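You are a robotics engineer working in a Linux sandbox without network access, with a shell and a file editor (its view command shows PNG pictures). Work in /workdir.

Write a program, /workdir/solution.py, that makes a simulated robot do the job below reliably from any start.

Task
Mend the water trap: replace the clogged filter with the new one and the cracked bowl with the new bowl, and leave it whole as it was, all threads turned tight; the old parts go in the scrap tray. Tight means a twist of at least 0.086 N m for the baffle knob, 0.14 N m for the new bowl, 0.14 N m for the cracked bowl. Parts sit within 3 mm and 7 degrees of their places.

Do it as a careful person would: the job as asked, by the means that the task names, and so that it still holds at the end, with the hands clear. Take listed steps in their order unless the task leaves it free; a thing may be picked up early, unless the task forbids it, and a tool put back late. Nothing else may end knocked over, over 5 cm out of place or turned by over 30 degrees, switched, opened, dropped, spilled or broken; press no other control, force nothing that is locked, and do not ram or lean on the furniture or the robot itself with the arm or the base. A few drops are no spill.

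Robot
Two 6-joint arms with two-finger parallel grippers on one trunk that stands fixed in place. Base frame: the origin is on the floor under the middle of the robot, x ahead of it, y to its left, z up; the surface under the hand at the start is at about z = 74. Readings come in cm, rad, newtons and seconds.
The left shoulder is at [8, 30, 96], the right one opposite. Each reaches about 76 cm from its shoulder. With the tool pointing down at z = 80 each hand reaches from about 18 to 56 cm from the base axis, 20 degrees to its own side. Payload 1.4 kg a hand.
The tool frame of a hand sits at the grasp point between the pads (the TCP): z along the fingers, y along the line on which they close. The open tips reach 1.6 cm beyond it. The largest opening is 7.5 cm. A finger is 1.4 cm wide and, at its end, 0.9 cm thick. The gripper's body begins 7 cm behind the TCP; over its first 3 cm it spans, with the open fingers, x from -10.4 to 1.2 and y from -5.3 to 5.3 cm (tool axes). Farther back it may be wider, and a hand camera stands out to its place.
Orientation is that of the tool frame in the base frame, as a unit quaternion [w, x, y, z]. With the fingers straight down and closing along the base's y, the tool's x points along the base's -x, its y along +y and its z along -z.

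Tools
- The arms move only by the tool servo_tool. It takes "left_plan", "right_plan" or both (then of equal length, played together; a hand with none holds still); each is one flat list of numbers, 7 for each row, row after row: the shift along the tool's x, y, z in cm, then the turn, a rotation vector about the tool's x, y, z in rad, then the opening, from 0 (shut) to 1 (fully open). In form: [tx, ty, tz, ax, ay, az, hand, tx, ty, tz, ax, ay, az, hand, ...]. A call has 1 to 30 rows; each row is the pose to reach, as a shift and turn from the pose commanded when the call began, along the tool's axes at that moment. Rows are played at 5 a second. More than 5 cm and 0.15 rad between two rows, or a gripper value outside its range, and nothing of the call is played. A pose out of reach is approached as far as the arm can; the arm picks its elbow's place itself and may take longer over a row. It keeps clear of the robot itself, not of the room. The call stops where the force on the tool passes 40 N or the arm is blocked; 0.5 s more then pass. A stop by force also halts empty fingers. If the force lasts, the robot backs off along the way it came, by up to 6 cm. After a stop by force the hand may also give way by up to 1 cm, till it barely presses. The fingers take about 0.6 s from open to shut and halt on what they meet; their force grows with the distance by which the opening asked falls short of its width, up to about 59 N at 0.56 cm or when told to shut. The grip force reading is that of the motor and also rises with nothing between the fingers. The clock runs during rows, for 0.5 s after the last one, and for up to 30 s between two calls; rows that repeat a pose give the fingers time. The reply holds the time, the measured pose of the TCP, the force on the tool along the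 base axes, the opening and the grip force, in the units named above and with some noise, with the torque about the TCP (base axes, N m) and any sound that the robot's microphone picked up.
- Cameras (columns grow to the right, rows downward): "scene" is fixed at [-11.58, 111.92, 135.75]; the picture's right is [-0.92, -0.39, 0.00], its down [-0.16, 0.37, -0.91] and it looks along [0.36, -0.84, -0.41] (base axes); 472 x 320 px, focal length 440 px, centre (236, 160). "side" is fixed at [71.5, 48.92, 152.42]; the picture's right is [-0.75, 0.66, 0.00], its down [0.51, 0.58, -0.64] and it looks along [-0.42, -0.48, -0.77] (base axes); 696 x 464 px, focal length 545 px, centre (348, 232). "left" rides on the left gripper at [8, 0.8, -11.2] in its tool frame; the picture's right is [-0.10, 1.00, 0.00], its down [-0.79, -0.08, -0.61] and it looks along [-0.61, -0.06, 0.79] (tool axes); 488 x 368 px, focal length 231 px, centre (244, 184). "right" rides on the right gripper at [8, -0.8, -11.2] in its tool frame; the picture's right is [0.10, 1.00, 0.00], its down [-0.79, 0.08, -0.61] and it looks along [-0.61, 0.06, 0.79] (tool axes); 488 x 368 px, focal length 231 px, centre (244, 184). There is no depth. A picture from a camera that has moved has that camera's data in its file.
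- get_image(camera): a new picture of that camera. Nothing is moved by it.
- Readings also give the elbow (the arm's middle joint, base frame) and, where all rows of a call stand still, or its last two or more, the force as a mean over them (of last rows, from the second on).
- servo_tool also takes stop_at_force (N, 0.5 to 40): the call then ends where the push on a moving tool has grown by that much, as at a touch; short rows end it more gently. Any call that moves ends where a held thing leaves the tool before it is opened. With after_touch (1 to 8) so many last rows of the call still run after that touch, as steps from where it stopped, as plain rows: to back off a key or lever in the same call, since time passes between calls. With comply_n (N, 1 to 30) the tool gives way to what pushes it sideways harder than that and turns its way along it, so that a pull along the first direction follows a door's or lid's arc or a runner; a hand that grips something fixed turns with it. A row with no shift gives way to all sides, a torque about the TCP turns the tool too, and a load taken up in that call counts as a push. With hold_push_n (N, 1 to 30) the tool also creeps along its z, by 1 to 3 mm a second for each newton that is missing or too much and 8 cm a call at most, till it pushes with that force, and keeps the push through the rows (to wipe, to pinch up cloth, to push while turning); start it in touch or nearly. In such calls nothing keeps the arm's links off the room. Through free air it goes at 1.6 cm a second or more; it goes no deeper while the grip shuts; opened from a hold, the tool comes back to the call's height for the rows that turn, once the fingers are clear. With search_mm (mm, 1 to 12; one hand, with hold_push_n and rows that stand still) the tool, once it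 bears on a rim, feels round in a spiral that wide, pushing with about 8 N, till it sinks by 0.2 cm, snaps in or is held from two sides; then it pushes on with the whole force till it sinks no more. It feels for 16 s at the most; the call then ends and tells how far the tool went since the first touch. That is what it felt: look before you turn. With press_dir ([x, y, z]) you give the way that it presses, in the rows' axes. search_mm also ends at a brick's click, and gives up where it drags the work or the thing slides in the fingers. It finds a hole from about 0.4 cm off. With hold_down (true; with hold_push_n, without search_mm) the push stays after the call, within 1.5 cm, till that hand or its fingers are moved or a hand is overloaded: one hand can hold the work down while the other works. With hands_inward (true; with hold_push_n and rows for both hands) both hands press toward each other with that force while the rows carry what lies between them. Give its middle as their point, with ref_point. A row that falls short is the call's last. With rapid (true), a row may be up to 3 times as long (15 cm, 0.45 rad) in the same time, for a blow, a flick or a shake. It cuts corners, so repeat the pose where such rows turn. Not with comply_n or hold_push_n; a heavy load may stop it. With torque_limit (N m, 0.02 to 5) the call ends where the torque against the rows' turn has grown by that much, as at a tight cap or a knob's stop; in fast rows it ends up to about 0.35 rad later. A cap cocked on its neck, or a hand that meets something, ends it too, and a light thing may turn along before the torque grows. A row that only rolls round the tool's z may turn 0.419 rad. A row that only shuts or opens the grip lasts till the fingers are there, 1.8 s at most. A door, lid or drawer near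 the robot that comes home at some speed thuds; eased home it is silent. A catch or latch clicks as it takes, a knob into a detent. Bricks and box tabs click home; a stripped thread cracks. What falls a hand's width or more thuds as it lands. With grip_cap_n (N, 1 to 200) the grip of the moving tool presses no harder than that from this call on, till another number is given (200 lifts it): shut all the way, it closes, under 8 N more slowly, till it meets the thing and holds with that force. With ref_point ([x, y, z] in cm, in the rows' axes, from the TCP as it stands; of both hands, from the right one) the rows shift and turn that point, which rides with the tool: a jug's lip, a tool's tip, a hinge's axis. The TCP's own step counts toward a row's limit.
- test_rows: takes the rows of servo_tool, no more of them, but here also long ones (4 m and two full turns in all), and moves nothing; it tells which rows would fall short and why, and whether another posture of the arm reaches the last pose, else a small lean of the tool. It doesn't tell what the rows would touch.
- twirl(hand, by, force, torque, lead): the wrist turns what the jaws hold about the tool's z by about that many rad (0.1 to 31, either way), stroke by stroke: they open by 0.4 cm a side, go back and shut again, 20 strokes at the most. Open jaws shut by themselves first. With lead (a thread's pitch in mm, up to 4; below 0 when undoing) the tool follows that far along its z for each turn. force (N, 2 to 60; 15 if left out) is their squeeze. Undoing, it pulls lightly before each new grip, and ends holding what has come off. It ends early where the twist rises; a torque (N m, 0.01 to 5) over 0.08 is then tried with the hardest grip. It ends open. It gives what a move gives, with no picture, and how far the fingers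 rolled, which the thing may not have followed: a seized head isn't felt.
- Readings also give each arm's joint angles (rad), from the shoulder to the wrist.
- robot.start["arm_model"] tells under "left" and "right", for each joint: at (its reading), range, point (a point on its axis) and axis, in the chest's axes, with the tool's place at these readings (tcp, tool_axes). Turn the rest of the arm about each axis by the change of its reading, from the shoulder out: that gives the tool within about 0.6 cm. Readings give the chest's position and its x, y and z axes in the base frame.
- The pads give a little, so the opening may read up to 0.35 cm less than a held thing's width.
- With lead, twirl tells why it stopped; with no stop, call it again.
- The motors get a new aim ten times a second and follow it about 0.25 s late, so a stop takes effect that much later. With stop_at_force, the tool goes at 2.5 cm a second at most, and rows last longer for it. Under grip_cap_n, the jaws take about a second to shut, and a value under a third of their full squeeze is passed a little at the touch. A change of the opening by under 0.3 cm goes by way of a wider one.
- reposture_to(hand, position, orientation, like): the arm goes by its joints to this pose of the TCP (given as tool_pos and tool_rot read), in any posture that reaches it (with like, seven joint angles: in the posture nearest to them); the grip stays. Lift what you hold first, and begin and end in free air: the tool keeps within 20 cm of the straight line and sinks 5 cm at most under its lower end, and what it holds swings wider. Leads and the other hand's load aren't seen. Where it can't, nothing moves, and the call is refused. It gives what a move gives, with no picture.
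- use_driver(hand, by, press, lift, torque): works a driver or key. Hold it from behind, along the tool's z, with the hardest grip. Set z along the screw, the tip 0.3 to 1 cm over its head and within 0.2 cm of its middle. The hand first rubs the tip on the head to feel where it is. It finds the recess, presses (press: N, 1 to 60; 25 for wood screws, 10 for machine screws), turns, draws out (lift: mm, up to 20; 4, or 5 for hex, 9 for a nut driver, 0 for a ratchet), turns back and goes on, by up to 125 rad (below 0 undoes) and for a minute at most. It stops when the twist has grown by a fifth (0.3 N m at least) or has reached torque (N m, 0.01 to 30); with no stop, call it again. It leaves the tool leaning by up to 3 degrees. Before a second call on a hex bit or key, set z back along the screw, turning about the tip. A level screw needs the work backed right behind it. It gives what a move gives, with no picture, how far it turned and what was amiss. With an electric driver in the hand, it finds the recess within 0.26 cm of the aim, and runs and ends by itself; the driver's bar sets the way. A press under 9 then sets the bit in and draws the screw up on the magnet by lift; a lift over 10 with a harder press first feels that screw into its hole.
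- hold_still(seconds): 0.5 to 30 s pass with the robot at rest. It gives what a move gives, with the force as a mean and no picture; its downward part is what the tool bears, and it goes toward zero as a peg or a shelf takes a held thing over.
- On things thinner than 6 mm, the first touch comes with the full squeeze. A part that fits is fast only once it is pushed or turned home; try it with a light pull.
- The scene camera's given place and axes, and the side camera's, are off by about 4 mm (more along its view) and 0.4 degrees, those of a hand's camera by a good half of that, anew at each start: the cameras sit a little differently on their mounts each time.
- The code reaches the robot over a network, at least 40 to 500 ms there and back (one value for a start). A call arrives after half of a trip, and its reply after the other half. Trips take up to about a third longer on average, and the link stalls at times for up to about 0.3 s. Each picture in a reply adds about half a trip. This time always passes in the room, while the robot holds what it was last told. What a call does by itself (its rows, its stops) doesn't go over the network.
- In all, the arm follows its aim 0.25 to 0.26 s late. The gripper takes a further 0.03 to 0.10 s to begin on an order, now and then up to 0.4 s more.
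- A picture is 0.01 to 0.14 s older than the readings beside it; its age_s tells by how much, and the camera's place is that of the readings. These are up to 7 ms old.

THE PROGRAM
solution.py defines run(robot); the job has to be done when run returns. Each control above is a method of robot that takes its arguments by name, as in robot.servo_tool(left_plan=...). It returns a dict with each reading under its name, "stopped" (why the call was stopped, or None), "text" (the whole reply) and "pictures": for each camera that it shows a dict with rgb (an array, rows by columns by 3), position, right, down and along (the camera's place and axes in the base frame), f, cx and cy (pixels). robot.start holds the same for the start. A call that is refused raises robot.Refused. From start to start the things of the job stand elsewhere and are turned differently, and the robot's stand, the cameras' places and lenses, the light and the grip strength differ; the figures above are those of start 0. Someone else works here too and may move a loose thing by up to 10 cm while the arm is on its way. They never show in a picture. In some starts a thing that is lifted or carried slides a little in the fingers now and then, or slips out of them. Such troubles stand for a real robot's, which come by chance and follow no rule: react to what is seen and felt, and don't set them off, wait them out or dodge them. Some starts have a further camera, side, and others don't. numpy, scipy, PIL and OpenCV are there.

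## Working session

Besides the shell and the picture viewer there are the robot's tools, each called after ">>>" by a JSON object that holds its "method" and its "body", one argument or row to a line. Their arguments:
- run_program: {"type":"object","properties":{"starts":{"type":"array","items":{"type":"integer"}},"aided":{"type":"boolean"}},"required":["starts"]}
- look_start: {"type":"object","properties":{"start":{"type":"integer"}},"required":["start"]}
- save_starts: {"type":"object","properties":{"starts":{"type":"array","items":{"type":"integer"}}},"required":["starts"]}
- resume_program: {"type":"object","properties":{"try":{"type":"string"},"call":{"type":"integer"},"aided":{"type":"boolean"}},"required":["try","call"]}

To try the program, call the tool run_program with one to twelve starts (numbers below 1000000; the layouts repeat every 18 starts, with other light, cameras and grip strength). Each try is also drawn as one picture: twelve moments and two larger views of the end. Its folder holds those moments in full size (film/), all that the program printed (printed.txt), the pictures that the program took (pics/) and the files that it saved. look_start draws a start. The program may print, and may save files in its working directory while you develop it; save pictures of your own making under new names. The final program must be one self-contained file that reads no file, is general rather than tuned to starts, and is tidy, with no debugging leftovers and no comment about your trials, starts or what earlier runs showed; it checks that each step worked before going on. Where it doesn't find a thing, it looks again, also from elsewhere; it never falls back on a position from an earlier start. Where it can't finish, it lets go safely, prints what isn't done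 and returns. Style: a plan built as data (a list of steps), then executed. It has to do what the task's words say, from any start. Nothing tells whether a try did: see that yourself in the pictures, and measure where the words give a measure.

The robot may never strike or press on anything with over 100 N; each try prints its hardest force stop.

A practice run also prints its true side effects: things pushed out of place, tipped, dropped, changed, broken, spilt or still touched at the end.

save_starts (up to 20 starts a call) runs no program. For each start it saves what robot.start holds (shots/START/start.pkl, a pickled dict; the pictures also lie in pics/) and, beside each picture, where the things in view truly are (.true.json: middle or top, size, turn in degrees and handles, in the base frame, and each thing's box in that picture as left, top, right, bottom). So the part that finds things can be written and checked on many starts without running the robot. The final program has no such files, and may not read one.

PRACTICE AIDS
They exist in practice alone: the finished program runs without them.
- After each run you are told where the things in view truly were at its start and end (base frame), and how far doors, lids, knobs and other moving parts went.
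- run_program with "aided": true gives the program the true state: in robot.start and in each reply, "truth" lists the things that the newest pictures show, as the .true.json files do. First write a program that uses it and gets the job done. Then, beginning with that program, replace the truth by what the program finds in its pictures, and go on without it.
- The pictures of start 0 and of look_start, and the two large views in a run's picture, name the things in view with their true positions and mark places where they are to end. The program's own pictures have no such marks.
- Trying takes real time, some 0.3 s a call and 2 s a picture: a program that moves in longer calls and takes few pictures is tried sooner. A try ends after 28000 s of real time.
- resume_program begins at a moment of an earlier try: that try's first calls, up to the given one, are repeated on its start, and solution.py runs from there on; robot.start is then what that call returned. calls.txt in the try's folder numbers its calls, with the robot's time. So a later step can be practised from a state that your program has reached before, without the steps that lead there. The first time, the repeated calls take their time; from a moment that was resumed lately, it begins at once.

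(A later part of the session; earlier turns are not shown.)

```bash
cd /workdir && cat src/60_job.py
```

```text
# ---------------------------------------------------------------- picking up and setting down

CARRY_GRIP, TWIST_GRIP, HARDEST_GRIP = 15.0, 20.0, 55.0
BEST_MERIT, DETOUR = 5.8, 2.5


class Handler(Watcher):
    """Moves loose parts from place to place."""

    def nearest_arm(self):
        return min(self.arms, key=lambda arm: norm((arm.shoulder - self.bench.trap)[:2]))

    def free_sites(self, part):
        """Places on the board with room around them, with a cost for being far from the trap or the arm."""
        bench, arm = self.bench, self.nearest_arm()
        points = np.array(list(itertools.product(np.arange(-10.0, 10.1), np.arange(-15.0, 15.1), [0.0])))
        gap = np.min([bench.gap(points + EZ * h, part) for h in (1.0, 2.2)], 0) - part.shape.radius
        reach = np.linalg.norm((points - arm.shoulder)[:, :2], axis=1)
        cost = (0.04 * np.linalg.norm(points - bench.trap, axis=1) + 0.1 * np.maximum(np.abs(reach - 34) - 4, 0)
                + 0.1 * np.maximum(20 + arm.shoulder[0] - points[:, 0], 0) + 0.4 * np.maximum(5.0 - gap, 0))
        sites = []
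        for k in np.argsort(cost):
            if gap[k] > 2.0 and not bench.in_tray(points[k]) and all(norm(points[k] - s.p) > 5 for s, _ in sites):
                sites.append((along(points[k]), cost[k]))
        return sites[:6]

    def lying_sites(self, part):
        """Free places at which a part can be laid down, if it may be so that a hand can then stand it up."""
        sites = []
        for (site, cost), angle in itertools.product(self.free_sites(part)[:3], SPINS[::3]):
            pose = along(site.p + EZ * part.shape.radius - heading(angle) * part.shape.height / 2, heading(angle))
            sites.append((pose, cost - max(self.ease_of_righting(part, pose), -6.0)))
        return sorted(sites, key=lambda site: site[1])

    def ease_of_righting(self, part, pose):
        return grasps(self.nearest_arm(), self.bench, part, pose, MANNERS[0])[1][LEANS == part.kind.righting].max()

    def tray_sites(self, part):
        """Places in the tray: for a bowl near one end, so that the other stays free."""
        bench, radius = self.bench, part.shape.radius
        half = TRAY_HALF[:2] - radius - 1.4
        spots = np.array([[x, y, TRAY_FLOOR] for x in np.linspace(-1, 1, 5) * half[0] for y in np.linspace(-0.5, 0.5, 3) * half[1]])
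        points = bench.tray.pose.place(spots)
        gap = bench.gap(points + EZ * 1.5, part) - radius
        cost = -0.5 * np.minimum(gap, 2.5) + 0.5 * (part.kind is BOWL) * (half[0] - np.abs(spots[:, 0]))
        return [(along(points[k]), cost[k]) for k in np.argsort(cost)[:8] if gap[k] > 0.6]

    def trap_sites(self, part):
        return [(along(at_height(self.bench.trap, part.kind.loose)), 0.0)]

    def choose(self, part, manner, sites, lean, leeway, best):
        """The arm and the grip that serve best to move a part to one of the sites, if their merit beats best, and that merit."""
        choice = None
        for arm in sorted(self.arms, key=lambda arm: arm.parked):
            tools, merits = grasps(arm, self.bench, part, part.pose, manner)
            off = np.abs(wrap(LEANS - lean))[:, None]
            merits = np.where(off > leeway, -np.inf, merits - off - 0.7 * arm.parked)
            costs = 0.1 * np.abs(wrap(yaw_of(tools) - arm.bearing(part.pose.p)))
            for tried in self.grips_tried:
                costs += 0.5 * (np.linalg.norm(tools.gap_to(tried) * [1, 1, 1, 4, 4, 4], axis=1) < 1.3)
            merits = merits - costs.reshape(merits.shape)
            for row, (site, cost) in itertools.product(np.argsort(-merits.max(1)), sites):
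                if merits[row].max() + 2.9 - cost > best:
                    tool = tools[row * len(SPINS) + merits[row].argmax()]
                    inside = pinched(part, tool.inverse() @ part.pose)
                    total = merits[row].max() + placings(arm, self.bench, part, site, inside)[1] - cost
                    if total > best:
                        best, choice = total, (arm, tool, part.kind.width + manner.spare)
        LOG('choose', part.name, '%.2f' % best, choice and (choice[0].name, choice[1].p, choice[1].axis, manner.spare, manner.cant))  # DEV
        return choice, best

    def plan_move(self, part, sites, lean=0.0, leeway=np.pi, detour=DETOUR):
        """Where to take a part next, to the sites or else by way of the board, and how to grip it. None where no grip fits."""
        if part.kind is FILTER and part.lying:
            either_way = (part.pose, reversed_at(part.pose, part.shape.height / 2))
            part.pose = max(either_way, key=lambda pose: self.ease_of_righting(part, pose))
        ways = [(sites, 0.0, lean, leeway), (self.free_sites, detour, 0.0, np.pi)]
        ways += [(self.lying_sites, detour + 2 * DETOUR, np.pi / 2, np.pi)] * (not part.upright)
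        best, move = -np.inf, None
        for (goal, extra, *liked), manner in itertools.product(ways, MANNERS):
            if BEST_MERIT - extra - manner.cost > best and not (manner.cant and goal == self.trap_sites):
                choice, best = self.choose(part, manner, [(site, cost + extra) for site, cost in goal(part)], *liked, best)
                move = (goal, choice) if choice else move
        if move:
            self.grips_tried.append(move[1][1])
        return move

    def fetch(self, part, sites, lean=0.0, leeway=np.pi):
        """Picks a part up for one of the sites, with about this lean."""
        for attempt in range(8):
            if self.held:
                if self.held.part is part and not attempt:
                    return
                self.set_down(self.free_sites)
            self.locate(part)
            move = self.plan_move(part, sites, lean, leeway if attempt < 4 else np.pi, DETOUR + attempt)
            if move and self.pick(part, *move[1]):
                if move[0] == sites:
                    return
                self.set_down(move[0])
            elif not move and not self.draw_out(part) and not self.make_room(part):
                part.lose(part.middle)
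                raise Trouble(f"neither hand can take the {part.name} where it is")
        raise Trouble(f"the {part.name} could not be picked up")

    def make_room(self, part):
        """Moves the nearest loose part further from this one. False where none is near that can be taken."""
        others = [other for other in self.bench.loose_things() if other.kind and other is not part]
        for other in sorted(others, key=lambda other: norm(other.middle - part.middle)):
            move = norm(other.middle - part.middle) < 8.0 and self.plan_move(other, self.free_sites)
            if move:
                if self.pick(other, *move[1]):
                    self.set_down(move[0])
                return True
        return False

    def draw_out(self, part):
        """Pinches a lying part by its ends and draws it away from what is beside it. False where there is no room to."""
        bench, opening = self.bench, part.shape.height + 1.1
        if not part.lying or opening > FULL_OPENING:
            return False
        yaws = np.arctan2(part.pose.axis[1], part.pose.axis[0]) + np.add.outer([np.pi / 2, -np.pi / 2], [0.0, 0.25, -0.25]).ravel()
        hands = batch([hand_pose(part.middle, yaw, lean) for yaw in yaws for lean in (0.0, 0.3, -0.3, 0.55, -0.55)])
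        tools = hands.moved(-hands.R @ PINCH)
        tools = tools.moved(EZ * np.clip(0.22 - bench.floor_gap(tools.place(hand_points(opening))).min(-1), 0.0, 0.6)[:, None])
        merits = np.array([ease_of(arm, bench, tools, opening, part.kind.rise, part, 0.1) for arm in self.arms])
        which, k = np.unravel_index(merits.argmax(), merits.shape)
        arm, tool, shifts = self.arms[which], tools[k], np.array([3.5 * heading(angle) for angle in SPINS])
        points = np.vstack([tool.place(hand_points(part.shape.height)), part.pose.place(ring_points(part.shape.rings))])
        gaps = np.array([bench.gap(points + share * shifts[:, None] + EZ * 0.3, part).min(-1) for share in (0.0, 0.3, 0.6, 1.0)])
        ends = batch([tool.moved(shift) for shift in shifts])
        gain = np.where(gaps.min(0) > np.minimum(gaps[0], 0.3) - 0.05, gaps[-1] - gaps[0], 0.0)
        gain *= np.isfinite(ease_of(arm, bench, ends, part.kind.width + 1.6, part.kind.rise, part))
        LOG('draw out', part.name, merits.max(), gain.max(), shifts[gain.argmax()])  # DEV
        if not np.isfinite(merits.max()) or gain.max() < 0.5:
            return False
        if self.come_down(part, arm, tool, opening):
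            arm.jaws(0.0, grip_cap_n=CARRY_GRIP)
            start, shift = arm.pose, shifts[gain.argmax()]
            arm.go(start.moved(EZ * 0.4), start.moved(EZ * 0.4 + shift), start.moved(shift), speed=4.0)
            self.leave_at(arm, part, part.pose.moved(shift))
        return True

    def come_down(self, part, arm, tool, opening):
        """Brings the open fingers round a part, looking on the way. False where things are not as planned."""
        rise, planned = part.kind.rise, part.pose
        self.travel(arm, self.raised(arm, tool, rise, 10.5 - tool.p[2]), opening)
        for height in (0.72 * rise, 0.0):
            sight = self.look(arm)
            if not self.confirm(part, sight, 0.9) and sight.shown(part, part.pose) > 0.3:
                self.glide_to(arm, self.raised(arm, arm.pose, 0.0, 10.5 - arm.pose.p[2]))
                if self.bench.on_trap(part) or not self.spot(part, [sight], 0.12):
                    part.lose(part.middle)
                return False
            if norm(part.pose.p - planned.p) > 0.8 or angle_between(part.pose.axis, planned.axis) > 0.25:
                return False
            if height and self.notice(sight, part):
                return False
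            S = swing(planned.axis, part.pose.axis)
            self.glide_to(arm, Pose(part.pose.p + S @ (tool.p - planned.p) + EZ * height, S @ tool.R))
        arm.relax(rest=0)
        sight = self.look(arm)
        if self.confirm(part, sight, 0.9) or sight.shown(part, part.pose) < 0.3:
            inside = tool.local(planned.place(EZ * part.kind.pinch))
            for _ in range(3):
                miss = part.pose.place(EZ * part.kind.pinch) - arm.pose.place(inside)
                LOG('   at the part, miss', miss)  # DEV
                if norm(miss[:2]) < 0.3 or norm(miss) > 1.0 or arm.pose.axis[2] > -0.8:
                    break
                arm.trim(miss, inside)
            if norm(miss) < 0.55:
                return True
        self.glide_to(arm, arm.pose.moved(EZ * rise))
        return False

    def pick(self, part, arm, tool, opening):
        """Takes a part up. False where it turned out to lie elsewhere."""
        kind = part.kind
        if not self.come_down(part, arm, tool, opening):
            return False
        arm.jaws(0.0, grip_cap_n=CARRY_GRIP)
        before = self.look(arm)
        LOG('   gripped', part.name, arm.width)  # DEV
        if abs(arm.width - kind.width) > 0.45:
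            self.let_go(arm, kind)
            raise Trouble(f"the fingers missed the {part.name}")
        squeezed = part.pose = part.pose.moved(-arm.pose.R[:, 1] * arm.pose.local(part.middle)[1])
        if self.confirm(part, before, 0.15) and norm(part.pose.p - squeezed.p) > 0.25:
            part.pose = squeezed
        threaded = kind.pitch and self.bench.on_trap(part)
        self.note_hold(arm, part, part.pose, before)
        if threaded and not self.comes_free(before):
            self.leave_on_trap()
            raise Trouble(f"the {part.name} is still on its thread", back=1)
        self.lift(tool.p[2] + kind.rise)
        return True

    def lift(self, height):
        arm = self.held.arm
        self.glide_to(arm, Pose(at_height(arm.pose.p, height), arm.pose.R), speed=5.0)
        self.sits_still(self.look(arm))

    def comes_free(self, before):
        """Lifts the held part a little off the trap. False, and down again, where the whole trap comes along."""
        arm = self.held.arm
        down = arm.pose
        for rise in (0.75, 1.1, 1.45, 1.8):
            if arm.pose.p[2] < down.p[2] + 0.45:
                self.glide_to(arm, down.moved(EZ * rise), speed=3.0)
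        if not self.head_follows(before, self.look(arm)):
            return True
        for _ in range(3):
            if arm.pose.p[2] > down.p[2] + 0.15:
                self.glide_to(arm, down, speed=3.0)
        return False

    def leave_on_trap(self):
        held = self.held
        held.part.pose = along(at_height(self.bench.trap, held.part.kind.loose))
        self.let_go(held.arm, held.part.kind)

    def let_go(self, arm, kind):
        arm.relax(rest=0)
        arm.jaws(kind.width + 1.6)
        self.held = None
        self.glide_to(arm, self.raised(arm, arm.pose, 0.8 * kind.rise, kind.rise))

    def bring_over(self, sites):
        """Carries the held part to just over one of the sites. Gives that and the tool pose that sets it there."""
        arm, part = self.held.arm, self.held.part
        for _ in range(5):
            options = [(site, cost, *placings(arm, self.bench, part, site, self.held.inside, True)) for site, cost in sites(part)]
            site, _, tool, merit = max(options, key=lambda option: option[3] - option[1], default=(None, 0, None, -np.inf))
            if not np.isfinite(merit):
                raise Trouble(f"there is no room to put the {part.name} down")
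            self.travel(arm, tool.moved(EZ * part.kind.rise))
            sight, tray = self.look(arm), self.bench.tray
            still = self.sits_still(sight)
            if self.bench.in_tray(site.p) and not self.confirm(tray, sight, 0.7):
                self.search(tray)
            elif not self.notice(sight) and still:
                return site, tool
        raise Trouble(f"the {part.name} could not be brought to its place")

    def set_down(self, sites):
        arm, part = self.held.arm, self.held.part
        site, tool = self.bring_over(sites)
        self.glide_to(arm, tool.moved(EZ * 0.03), speed=6.0)
        self.check_grip()
        self.leave_at(arm, part, site)

    def leave_at(self, arm, part, site):
        """Lets go of a part that has been brought to a site, and sees how it has come to rest."""
        part.pose = site
        self.let_go(arm, part.kind)
        sight = self.look(arm)
        if not self.confirm(part, sight, 0.9) and not self.spot(part, [sight], 0.12):
            self.search(part)

    def recover(self):
        """Frees the hands after a step that went wrong: what is held goes down on the board."""
        self.check_grip()
        held = self.held
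        if held and held.part.kind.pitch and self.bench.on_trap(held.part, held.pose):
            if held.pose.p[2] < held.part.kind.entries[-1] + 0.5 and not self.comes_free(self.look(held.arm)):
                self.leave_on_trap()
        for arm in self.arms:
            if not arm.parked:
                if not (self.held and self.held.arm is arm):
                    arm.jaws(min(max(arm.width, 2.0) + 1.6, FULL_OPENING))
                near_trap = norm((arm.pose.p - self.bench.trap)[:2]) < 3.0 if self.bench.head.pose else False
                arm.go(self.raised(arm, arm.pose, 0.0, (13.0 if near_trap else 8.0) - arm.pose.p[2]), speed=5.0)
        if self.held:
            self.sits_still(self.look(self.held.arm))
            standing = self.held.pose.axis[2] > 0.5
            self.set_down(lambda part: self.free_sites(part) + ([] if standing else self.lying_sites(part)))
```

```bash
cd /workdir && cat src/70_trap.py src/90_run.py
```

```text
# ---------------------------------------------------------------- work on the trap

class Twist:
    """A hand that turns a threaded part stroke by stroke, following the thread up or down."""

    def __init__(self, arm, part, lean, low, high):
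        self.arm, self.kind, self.foot, self.lean = arm, part.kind, part.pose.p, lean
        self.low, self.high, self.middle = low, high, (low + high) / 2

    @property
    def yaw(self):
        return self.middle + wrap(self.arm.yaw - self.middle)

    def tool(self, yaw, climb=0.0):
        return along(self.foot + EZ * climb) @ grip(self.kind, yaw, self.lean)

    def roll(self, yaw, pitch=0.0, **options):
        start = self.yaw
        yaws = np.linspace(start, yaw, int(abs(yaw - start) / 0.1) + 2)[1:]
        done = self.arm.glide([self.tool(y, pitch * (y - start) / (2 * np.pi)) for y in yaws], **options)
        height = self.foot[2] + pitch * (self.yaw - start) / (2 * np.pi)
        self.foot = at_height(self.foot, np.clip(height, self.kind.seat, self.kind.loose))
        return done

    def wind(self, start, end, force, **options):
        """Grips the part at one yaw and turns it to another. Gives the turns made, and whether the twist rose."""
        arm = self.arm
        if not self.roll(start):
            raise Trouble(f"the {arm.name} hand was stopped beside the trap: {arm.stopped}")
        arm.jaws(0.0, grip_cap_n=force)
        if abs(arm.width - self.kind.width) > 0.6:
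            raise Trouble("the fingers missed what they were to turn")
        self.roll(end, self.kind.pitch, **options)
        LOG('   stroke w %.2f' % arm.width, 'rolled %.2f' % (self.yaw - start), self.tool(end).gap_to(arm.pose)[:3], 'lag %.0f' % (1000 * (arm.aim - arm.q)[5]), arm.reply[arm.name + '_ft_torque'])  # DEV
        return abs(self.yaw - start) / (2 * np.pi), "torque" in (arm.stopped or "")

    def release(self):
        self.arm.relax(rest=0)
        self.arm.jaws(self.kind.width + 1.8)

    def stroke(self, start, end, force, **options):
        outcome = self.wind(start, end, force, **options)
        self.release()
        return outcome

    def undo(self, turns, force):
        """Breaks the thread loose with a short, firm stroke and makes the rest of the turns with long ones."""
        if turns > 0.15:
            turns -= self.stroke(self.middle - 0.4, self.middle + 0.4, force, speed=5.0)[0]
        count = int(np.ceil(2 * np.pi * turns / (self.high - self.low) - 0.1))
        for _ in range(count):
            half = min(np.pi * turns / count, (self.high - self.low) / 2)
            self.stroke(self.middle - half, self.middle + half, max(TWIST_GRIP, force - 15.0))
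            self.arm.look()

    def do_up(self, turns):
        """Turns till the part seats, then slowly till the twist is twice what counts as tight. False if never."""
        kind = self.kind
        while turns > 0:
            made, seated = self.stroke(self.high, self.low, TWIST_GRIP, torque_limit=kind.tight)
            turns -= max(made, 0.1)
            self.arm.look()
            if (seated or turns <= 0) and any(
                    self.stroke(self.middle + 0.2, self.middle - 0.2, force, speed=1.6, torque_limit=2 * kind.tight)[1]
                    for force in (kind.force, kind.force, kind.force + 15.0)):
                return True
        return False

    def rising_yaw(self, near):
        """The yaw nearest to this one at which the hand can rise off the trap."""
        yaws = np.linspace(self.low, self.high, 17)
        room = self.arm.room(batch([self.tool(yaw, self.kind.rise) for yaw in yaws]))
        return yaws[(np.minimum(room, 0.08) - 0.02 * np.abs(yaws - near)).argmax()]

    def leave(self):
        """The pose over the part that the hand can rise to."""
        self.roll(self.rising_yaw(self.yaw))
        return self.tool(self.yaw, self.kind.rise)


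FEELERS = np.array([0.085 * np.sqrt(k) * heading(2.4 * k) for k in range(10)])


class Fitter(Handler):
    """The steps of the repair. Each can be begun again after a mishap."""

    def look_round(self):
        bench = self.bench
        self.find([part for part in (bench.parts["cracked bowl"], bench.tray, bench.parts["new bowl"], bench.parts["new filter"])
                   if part.pose is None])
        for part in (bench.parts["baffle knob"], bench.parts["clogged filter"]):
            part.pose = along(at_height(bench.trap, part.kind.seat))

    def stroke_range(self, part):
        """The arm, the lean and the widest range of yaws with which a part on the trap can be turned."""
        kind, best = part.kind, (0.5, None)
        for arm, lean in itertools.product(self.arms, (0.0, -0.1, -0.2)):
            yaws = arm.bearing(self.bench.trap) + np.arange(-2.2, 2.21, 0.05)
            tools = along(part.pose.p) @ batch([grip(kind, yaw, lean) for yaw in yaws])
            gap = self.bench.gap(tools.place(hand_points(kind.width + 1.8)), part).min(-1)
            runs, count = ndi.label((arm.room(tools) > 0.07) & (gap > 0.25))
            for run in range(1, count + 1):
                low, high = yaws[runs == run][[0, -1]]
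                merit = high - low + 2 * lean - 0.3 * arm.parked - 0.02 * norm(arm.shoulder - tools.p[0]) + 1.0
                if merit > best[0] and high - low > 0.8:
                    best = (merit, (arm, lean, low, high))
        if best[1] is None:
            raise Trouble(f"neither hand has room to turn the {part.name}")
        LOG('strokes', best[1][0].name, best[1][1:])  # DEV
        return best[1]

    def straddle(self, part):
        """Brings the open fingers down round a part on the trap."""
        kind = part.kind
        arm, lean, low, high = self.stroke_range(part)
        twist, yaws = Twist(arm, part, lean, low, high), np.linspace(low, high, 9)
        tools = batch([twist.tool(yaw) for yaw in yaws])
        tool = tools[(ease_of(arm, self.bench, tools, kind.width + 1.8, kind.rise, part) - 0.2 * np.abs(yaws - yaws[4])).argmax()]
        self.travel(arm, tool.moved(EZ * kind.rise), kind.width + 1.8)
        arm.look()
        self.glide_to(arm, tool.moved(EZ * kind.rise * 0.7))
        self.glide_to(arm, tool)
        arm.look()
        return twist

    def height_on_trap(self, part):
        """How high the foot of a part sits on the trap, or None where it is found elsewhere."""
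        if not self.inspect(part):
            part.lose(self.bench.trap)
            self.search(part)
        return part.pose.p[2] if self.bench.on_trap(part) else None

    def unscrew(self, name):
        """Undoes a part's thread and lifts it off; it is not let go once it may be loose."""
        part = self.bench.parts[name]
        kind = part.kind
        for force in (kind.force + 5.0, HARDEST_GRIP):
            height = self.height_on_trap(part)
            if height is None:
                return
            twist = self.straddle(part)
            twist.undo((kind.loose - max(height, kind.seat)) / kind.pitch - 0.35, force)
            if any(self.twist_off(twist, part) for _ in range(3)):
                return
            self.glide_to(twist.arm, twist.leave())
        raise Trouble(f"the {name} does not come loose")

    def twist_off(self, twist, part):
        """Makes one more stroke and takes the part up. False where its thread still holds."""
        arm = twist.arm
        twist.wind(twist.low, twist.rising_yaw(twist.high), TWIST_GRIP)
        before = self.look(arm)
        pose = arm.pose @ grip(part.kind, 0.0, twist.lean).inverse()
        self.note_hold(arm, part, before.across(part, pose).pose or pose, before)
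        if self.comes_free(before):
            self.lift(twist.tool(0.0).p[2] + part.kind.rise)
            return True
        twist.release()
        self.held, part.pose = None, along(twist.foot)
        return False

    def scrap(self, name):
        part, bench = self.bench.parts[name], self.bench
        if bench.tray.pose is None:
            self.search(bench.tray)
        self.locate(part)
        if self.held or not bench.in_tray(part.middle, 0.8):
            self.fetch(part, self.tray_sites)
            self.set_down(self.tray_sites)
        if not bench.in_tray(part.middle, 0.8):
            raise Trouble(f"the {name} is not in the tray")

    def set_aside(self, name):
        part = self.bench.parts[name]
        self.locate(part)
        if self.held or self.bench.on_trap(part):
            self.fetch(part, self.free_sites)
            self.set_down(self.free_sites)
        if self.bench.on_trap(part):
            raise Trouble(f"the {name} is still on the trap")

    def measure_stud(self):
        if not self.inspect(self.bench.head):
            raise Trouble("the bare stud of the trap is not seen")

    def mount(self, name):
        """Lowers a part over the stud till it rests on the trap."""
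        part = self.bench.parts[name]
        kind = part.kind
        self.locate(part)
        if not self.bench.on_trap(part) or part.pose.p[2] > kind.loose + 0.25:
            self.fetch(part, self.trap_sites, kind.lean, kind.leeway)
            self.lower_over_stud()
            self.leave_on_trap()
        height = self.height_on_trap(part)
        if height is None or height > kind.loose + 0.25:
            raise Trouble(f"the {name} did not go onto the trap")

    def insist_on_grip(self):
        """A part that has slid in the fingers is no longer known finely enough for the stud."""
        if self.held.slid:
            raise Trouble(f"the {self.held.part.name} slid in the fingers and needs a new grip")

    def lower_over_stud(self):
        """Takes the held part down to where it rests."""
        self.insist_on_grip()
        arm, kind, foot = self.held.arm, self.held.part.kind, self.held.inside.p
        R = self.bring_over(self.trap_sites)[1].R
        for height in kind.entries:
            if not any(self.slips_over(at_height(self.bench.trap + feeler, height), R) for feeler in FEELERS):
                raise Trouble(f"the {self.held.part.name} does not go over the stud")
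        above = np.inf
        while 0.35 < self.held.pose.p[2] - kind.loose < above - 0.2:
            above = self.held.pose.p[2] - kind.loose
            self.glide_to(arm, Pose(at_height(self.bench.trap, kind.loose + max(above - 0.9, 0.0)) - R @ foot, R), speed=3.0)
            LOG('     down', arm.pose.place(foot) - self.bench.trap)  # DEV

    def slips_over(self, entry, R):
        """Centres the held part's foot over a point and lowers it. False where it comes down on an edge there."""
        self.insist_on_grip()
        arm, foot = self.held.arm, self.held.inside.p
        start = Pose(entry - 0.45 * arm.dip_way(foot)[0] - R @ foot, R)
        if abs(arm.pose.p[2] - start.p[2] - 1.0) > 0.5:
            self.glide_to(arm, start.moved(EZ * 1.0))
        self.glide_to(arm, start, speed=5.0)
        arm.relax(rest=0)
        for _ in range(2):
            self.sits_still(self.look(arm))
            self.insist_on_grip()
            self.centre(foot, entry)
        for push in (0.55, 1.0):
            if self.held.pose.p[2] > entry[2] - 0.26:
                arm.dip(self.held.pose.p[2] - entry[2] + push, foot)
                LOG('     dipped', arm.pose.place(foot) - entry)  # DEV
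        sight = self.look(arm)
        self.sits_still(sight)
        self.insist_on_grip()
        return self.held.pose.p[2] < entry[2] - 0.24 or bool(self.held.part.kind.pitch) and not self.comes_free(sight)

    def centre(self, foot, entry):
        arm = self.held.arm
        for _ in range(10):
            at = arm.pose.place(foot)
            miss = entry - at - arm.dip_way(foot)[0] * (at[2] - entry[2])
            LOG('     miss', miss[:2], 'above %.2f' % (at[2] - entry[2]))  # DEV
            if norm(miss) < 0.05:
                break
            arm.trim(miss, foot)

    def screw_on(self, name):
        part = self.bench.parts[name]
        kind = part.kind
        if not self.bench.on_trap(part):
            raise Trouble(f"the {name} is not on the trap", back=1)
        twist = self.straddle(part)
        tight = twist.do_up((part.pose.p[2] - kind.seat) / kind.pitch + 2.0)
        part.pose = along(twist.foot)
        self.glide_to(twist.arm, twist.leave())
        height = self.height_on_trap(part)
        if height is None or height > kind.seat + 0.2 or not tight:
            raise Trouble(f"the {name} did not screw down tight", back=1)

    def check_scrap(self):
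        """Makes sure that the tray stands where it was and holds both old parts."""
        bench = self.bench
        self.search(bench.tray)
        for name in ("cracked bowl", "clogged filter"):
            self.scrap(name)

    def withdraw(self):
        for arm in self.arms:
            if not arm.parked:
                self.park(arm)


# ---------------------------------------------------------------- the plan

@dataclass
class Step:
    """One step of the repair. Where one that is not needed by the next cannot be done, the work goes on."""
    words: str
    action: object
    things: tuple = ()
    needed: bool = True


PLAN = [
    Step("find the trap, the tray and the new parts", Fitter.look_round),
    Step("unscrew the cracked bowl", Fitter.unscrew, ("cracked bowl",)),
    Step("put the cracked bowl in the scrap tray", Fitter.scrap, ("cracked bowl",), needed=False),
    Step("unscrew the baffle knob", Fitter.unscrew, ("baffle knob",)),
    Step("set the baffle knob aside", Fitter.set_aside, ("baffle knob",)),
    Step("put the clogged filter in the scrap tray", Fitter.scrap, ("clogged filter",), needed=False),
    Step("measure the bare stud", Fitter.measure_stud),
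    Step("put the new filter on the stud", Fitter.mount, ("new filter",)),
    Step("put the baffle knob on the stud", Fitter.mount, ("baffle knob",)),
    Step("screw the baffle knob tight", Fitter.screw_on, ("baffle knob",)),
    Step("put the new bowl on the trap", Fitter.mount, ("new bowl",)),
    Step("screw the new bowl tight", Fitter.screw_on, ("new bowl",)),
    Step("check that the old parts are in the tray", Fitter.check_scrap),
]
FREE_THE_HANDS = Step("free the hands", Fitter.recover)
WITHDRAW = Step("take the hands clear", Fitter.withdraw)
TRIES_PER_STEP, TRIES_WHERE_NOT_NEEDED = 7, 4


def run(robot):
    robot = Tap(robot)  # DEV
    fitter, done, failures = Fitter(robot), 0, [0] * len(PLAN)
    fitter, done = RESTORE(robot) or (fitter, 0)  # DEV

    def attempt(step):
        """The trouble that a step ran into, or None."""
        try:
            step.action(fitter, *step.things)
        except Exception as trouble:
            print(f"Trouble while trying to {step.words}: {trouble}")
            LOG('TROUBLE', step.words, trouble, '' if isinstance(trouble, Trouble) else 'UNEXPECTED ' + __import__('traceback').format_exc())  # DEV
            return trouble
        return None

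    while done < len(PLAN) and failures[done] < TRIES_PER_STEP:
        step = PLAN[done]
        LOG('=====', done, step.words); STORE(robot, fitter, done)  # DEV
        trouble = attempt(step)
        if trouble is None:
            done += 1
            continue
        failures[done] += 1
        put_off = not step.needed and failures[done] >= TRIES_WHERE_NOT_NEEDED
        done += 1 if put_off else -getattr(trouble, "back", 0)
        all(attempt(FREE_THE_HANDS) for _ in range(3))
    left = PLAN[done:]
    if all(attempt(WITHDRAW) for _ in range(3)):
        left.append(WITHDRAW)
    print("Not done: " + "; ".join(step.words for step in left) if left else "The water trap is mended.")
```

```bash
cd /workdir && cat sub.py && cat build.py && awk 'length>120 && !/# DEV$/ {print FILENAME":"FNR": "$0}' src/[1-9]*.py
```

```text
def sub(p,a,b):
    p='/workdir/src/'+[f for f in __import__('os').listdir('/workdir/src') if f.startswith(str(p))][0]
    s=open(p).read(); assert s.count(a)==1,(p,a,s.count(a)); open(p,'w').write(s.replace(a,b))
import sys,glob,re
final='final' in sys.argv
extra=[a for a in sys.argv[1:] if a.endswith('.py')]
files=sorted(glob.glob('/workdir/src/[1-8]*.py'))+(extra or ['/workdir/src/90_run.py'])
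text=''.join(open(f).read() for f in files)
if final:
    text='\n'.join(l for l in text.split('\n') if not l.endswith('# DEV'))
    text=re.sub(r'\n{4,}','\n\n\n',text).rstrip()+'\n'
else:
    text=open('/workdir/src/05_dev.py').read()+text
    for a in sys.argv[1:]:
        if a.endswith('.pkl'): text=text.replace('RESUME = None','RESUME = %r'%('/workdir/'+a))
for a in sys.argv[1:]:
    if a.startswith('drops='): text=text.replace('DROPS = 0.0','DROPS = '+a[6:])
compile(text,'solution.py','exec')
open('/workdir/solution.py','w').write(text)
src/20_view.py:60:         return image[(np.clip(uv[..., 1].astype(int), 0, rows - 1), np.clip(uv[..., 0].astype(int), 0, cols - 1), *layer)]
src/30_arm.py:49:         """How far the nearest joint is from its end, the arm from a stretch, or the hand from the trunk (rad; 1 cm counts 0.04)."""
src/30_arm.py:291:             self.aim, self.unsure = rest if self.stopped else np.clip(self.aim, middle - slack, middle + slack), np.ones(6)
src/30_arm.py:329:         self.stiff = np.clip(self.stiff + 0.6 * np.clip(short, -0.004, 0.004) * (np.abs(change) > 0.0012), -0.006, 0.008)
src/30_arm.py:343:         return self.play([middle + joint * (np.sign(change) * slack[1] + change * (k + 1) / count) for k in range(count)])
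src/30_arm.py:377:                 camera, covariance, count = grid.refine(camera.moved(-np.r_[squares * GRID_PITCH, 0.0]), not self.anchored)
src/40_things.py:51: HEAD_RINGS = ((0.0, 4.0), (2.6, 4.0), (3.0, 2.8), (3.0, 1.8), (4.0, 1.8), (4.0, 1.0), (4.2, 1.0), (4.2, 0.3), (STUD_TOP, 0.3))
src/40_things.py:100:             Part("new filter", filter_shape("pale", "white"), 0.55, [("white", 2.4, -0.4), ("white", 1.5, 0.9)], FILTER),
src/40_things.py:108:         return self.tray.pose is not None and bool(np.all(np.abs(self.tray.pose.local(point)[:2]) < TRAY_HALF[:2] - margin))
src/40_things.py:112:         return pose is not None and self.head.pose is not None and norm((pose.p - self.trap)[:2]) < 0.8 and pose.p[2] > 2.5
src/40_things.py:190:     """A way to go for a part: the jaws wider than it by spare, so far from other things, and at most so much higher than usual."""
src/40_things.py:267:         merit[k] -= 2 * (1 - sight_of(arm, bench, part, pose.place(EZ * part.shape.height / 2), tools[k].moved(EZ * height)))
src/40_things.py:282:     drop = np.clip(0.13 - bench.floor_gap(tools.place(hand_points(kind.width + 1.6))).min(-1), 0.0, 1.5 if held else 0.1)
src/50_sight.py:15:     "clear": lambda light, red, blue: ramp(light, -1.0, -0.6) * ramp(blue - red, -0.12, 0.03) * ramp(blue - red, 0.5, 0.3),
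src/50_sight.py:20: SHADES_LYING = np.searchsorted(SHADE_NAMES, [{"white": "pale", "pale": "white"}.get(name, name) for name in SHADE_NAMES])
src/50_sight.py:31:     rows = [np.outer(np.arange(-round(reach / step), round(reach / step) + 1) * step, way) for way, reach, step in spans]
src/50_sight.py:73:         between = (np.abs(hand[..., 1]) < view.opening / 2 + 0.15) & (hand[..., 2] > -5.0) & (np.abs(hand[..., 0]) < 4.0)
src/50_sight.py:89:         edges = Outline(points, normals, whole.inward, shades if abs(pose.axis[2]) > 0.6 else SHADES_LYING[shades], whole.borders)
src/50_sight.py:133:             filled = [cv2.morphologyEx(image, cv2.MORPH_CLOSE, np.ones((int(3 * s) | 1,) * 2, np.uint8)) for s in scales]
src/50_sight.py:137:             blobs = [cv2.blur(image, (int(1.6 * s) | 1,) * 2) - cv2.blur(image, (int(3.6 * s) | 1,) * 2) for s in scales]
src/50_sight.py:139:         blobs *= (TABLE_SPAN[0] < places[..., 0]) & (places[..., 0] < TABLE_SPAN[1]) & (size > 0.8 * scales[0]) & view.shows(uv)
src/50_sight.py:164:         return match([self], part, [pose], around(reach, 0.14), STANDING if part.kind and abs(pose.axis[2]) > 0.7 else LYING)
src/55_watch.py:11: HEAD_TOP = np.array([[r * np.cos(a), r * np.sin(a), 2.9] for r in np.arange(2.0, 2.8, 0.15) for a in np.arange(0, 6.28, 0.07)])
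src/55_watch.py:59:             self.arch_to(arm, hand_pose(MID_AIR * [1, arm.side, 1] - arm.calibration.board, -0.4 * arm.side), opening, 1.5)
src/55_watch.py:73:             short = min(gap.min() - min(gap[0] - 0.15, gap[-1] - 0.15, 2.3), 25 * (room.min() - min(room[0], 0.02, room[-1])) + 0.1)
src/55_watch.py:130:             sights = [sight for arm in sorted(self.arms, key=lambda arm: arm.parked) for sight in self.survey(arm, shift, swivel)]
src/55_watch.py:154:             offsets = np.vstack([np.zeros(3), *(unit(at_height(arm.shoulder - point, 0.0)) * d for d in (-8, -4, 4, 8, 14))])
src/55_watch.py:157:             merit = ease_of(arm, self.bench, tools, FULL_OPENING, 0.0, margin=1.0) - 0.25 * np.linalg.norm(offsets, axis=1)
src/55_watch.py:198:         found.pose = found.pose.moved(-ray * nearer * ramp(ray[2], 0.6, 0.35))  # a flat view tells little of the distance
src/55_watch.py:219:         found = match(sights, part, [along(at_height(bench.trap, (low + high) / 2))], shifts, MOUNTED if kind else STANDING)
src/55_watch.py:260:         tips = [tool @ Pose(PINCH - R @ PINCH, R) @ held.inside for R in (turn(EY * a) for a in np.arange(-4, 5) * 0.13)]
src/55_watch.py:281:         misfit = np.abs(after.view.sample(after.sharp, after.view.pixels(points[clear] + shifts[:, None])) - patch).mean((1, 2))
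src/60_job.py:44:         spots = np.array([[x, y, TRAY_FLOOR] for x in np.linspace(-1, 1, 5) * half[0] for y in np.linspace(-0.5, 0.5, 3) * half[1]])
src/60_job.py:54:         """The arm and the grip that serve best to move a part to one of the sites, if their merit beats best, and that merit."""
src/60_job.py:75:         """Where to take a part next, to the sites or else by way of the board, and how to grip it. None where no grip fits."""
src/60_job.py:84:                 choice, best = self.choose(part, manner, [(site, cost + extra) for site, cost in goal(part)], *liked, best)
src/60_job.py:120:         """Pinches a lying part by its ends and draws it away from what is beside it. False where there is no room to."""
src/60_job.py:124:         yaws = np.arctan2(part.pose.axis[1], part.pose.axis[0]) + np.add.outer([np.pi / 2, -np.pi / 2], [0.0, 0.25, -0.25]).ravel()
src/60_job.py:127:         tools = tools.moved(EZ * np.clip(0.22 - bench.floor_gap(tools.place(hand_points(opening))).min(-1), 0.0, 0.6)[:, None])
src/60_job.py:132:         gaps = np.array([bench.gap(points + share * shifts[:, None] + EZ * 0.3, part).min(-1) for share in (0.0, 0.3, 0.6, 1.0)])
src/60_job.py:234:             options = [(site, cost, *placings(arm, self.bench, part, site, self.held.inside, True)) for site, cost in sites(part)]
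src/60_job.py:235:             site, _, tool, merit = max(options, key=lambda option: option[3] - option[1], default=(None, 0, None, -np.inf))
src/70_trap.py:91:         self.find([part for part in (bench.parts["cracked bowl"], bench.tray, bench.parts["new bowl"], bench.parts["new filter"])
src/70_trap.py:120:         tool = tools[(ease_of(arm, self.bench, tools, kind.width + 1.8, kind.rise, part) - 0.2 * np.abs(yaws - yaws[4])).argmax()]
src/70_trap.py:217:             self.glide_to(arm, Pose(at_height(self.bench.trap, kind.loose + max(above - 0.9, 0.0)) - R @ foot, R), speed=3.0)
```

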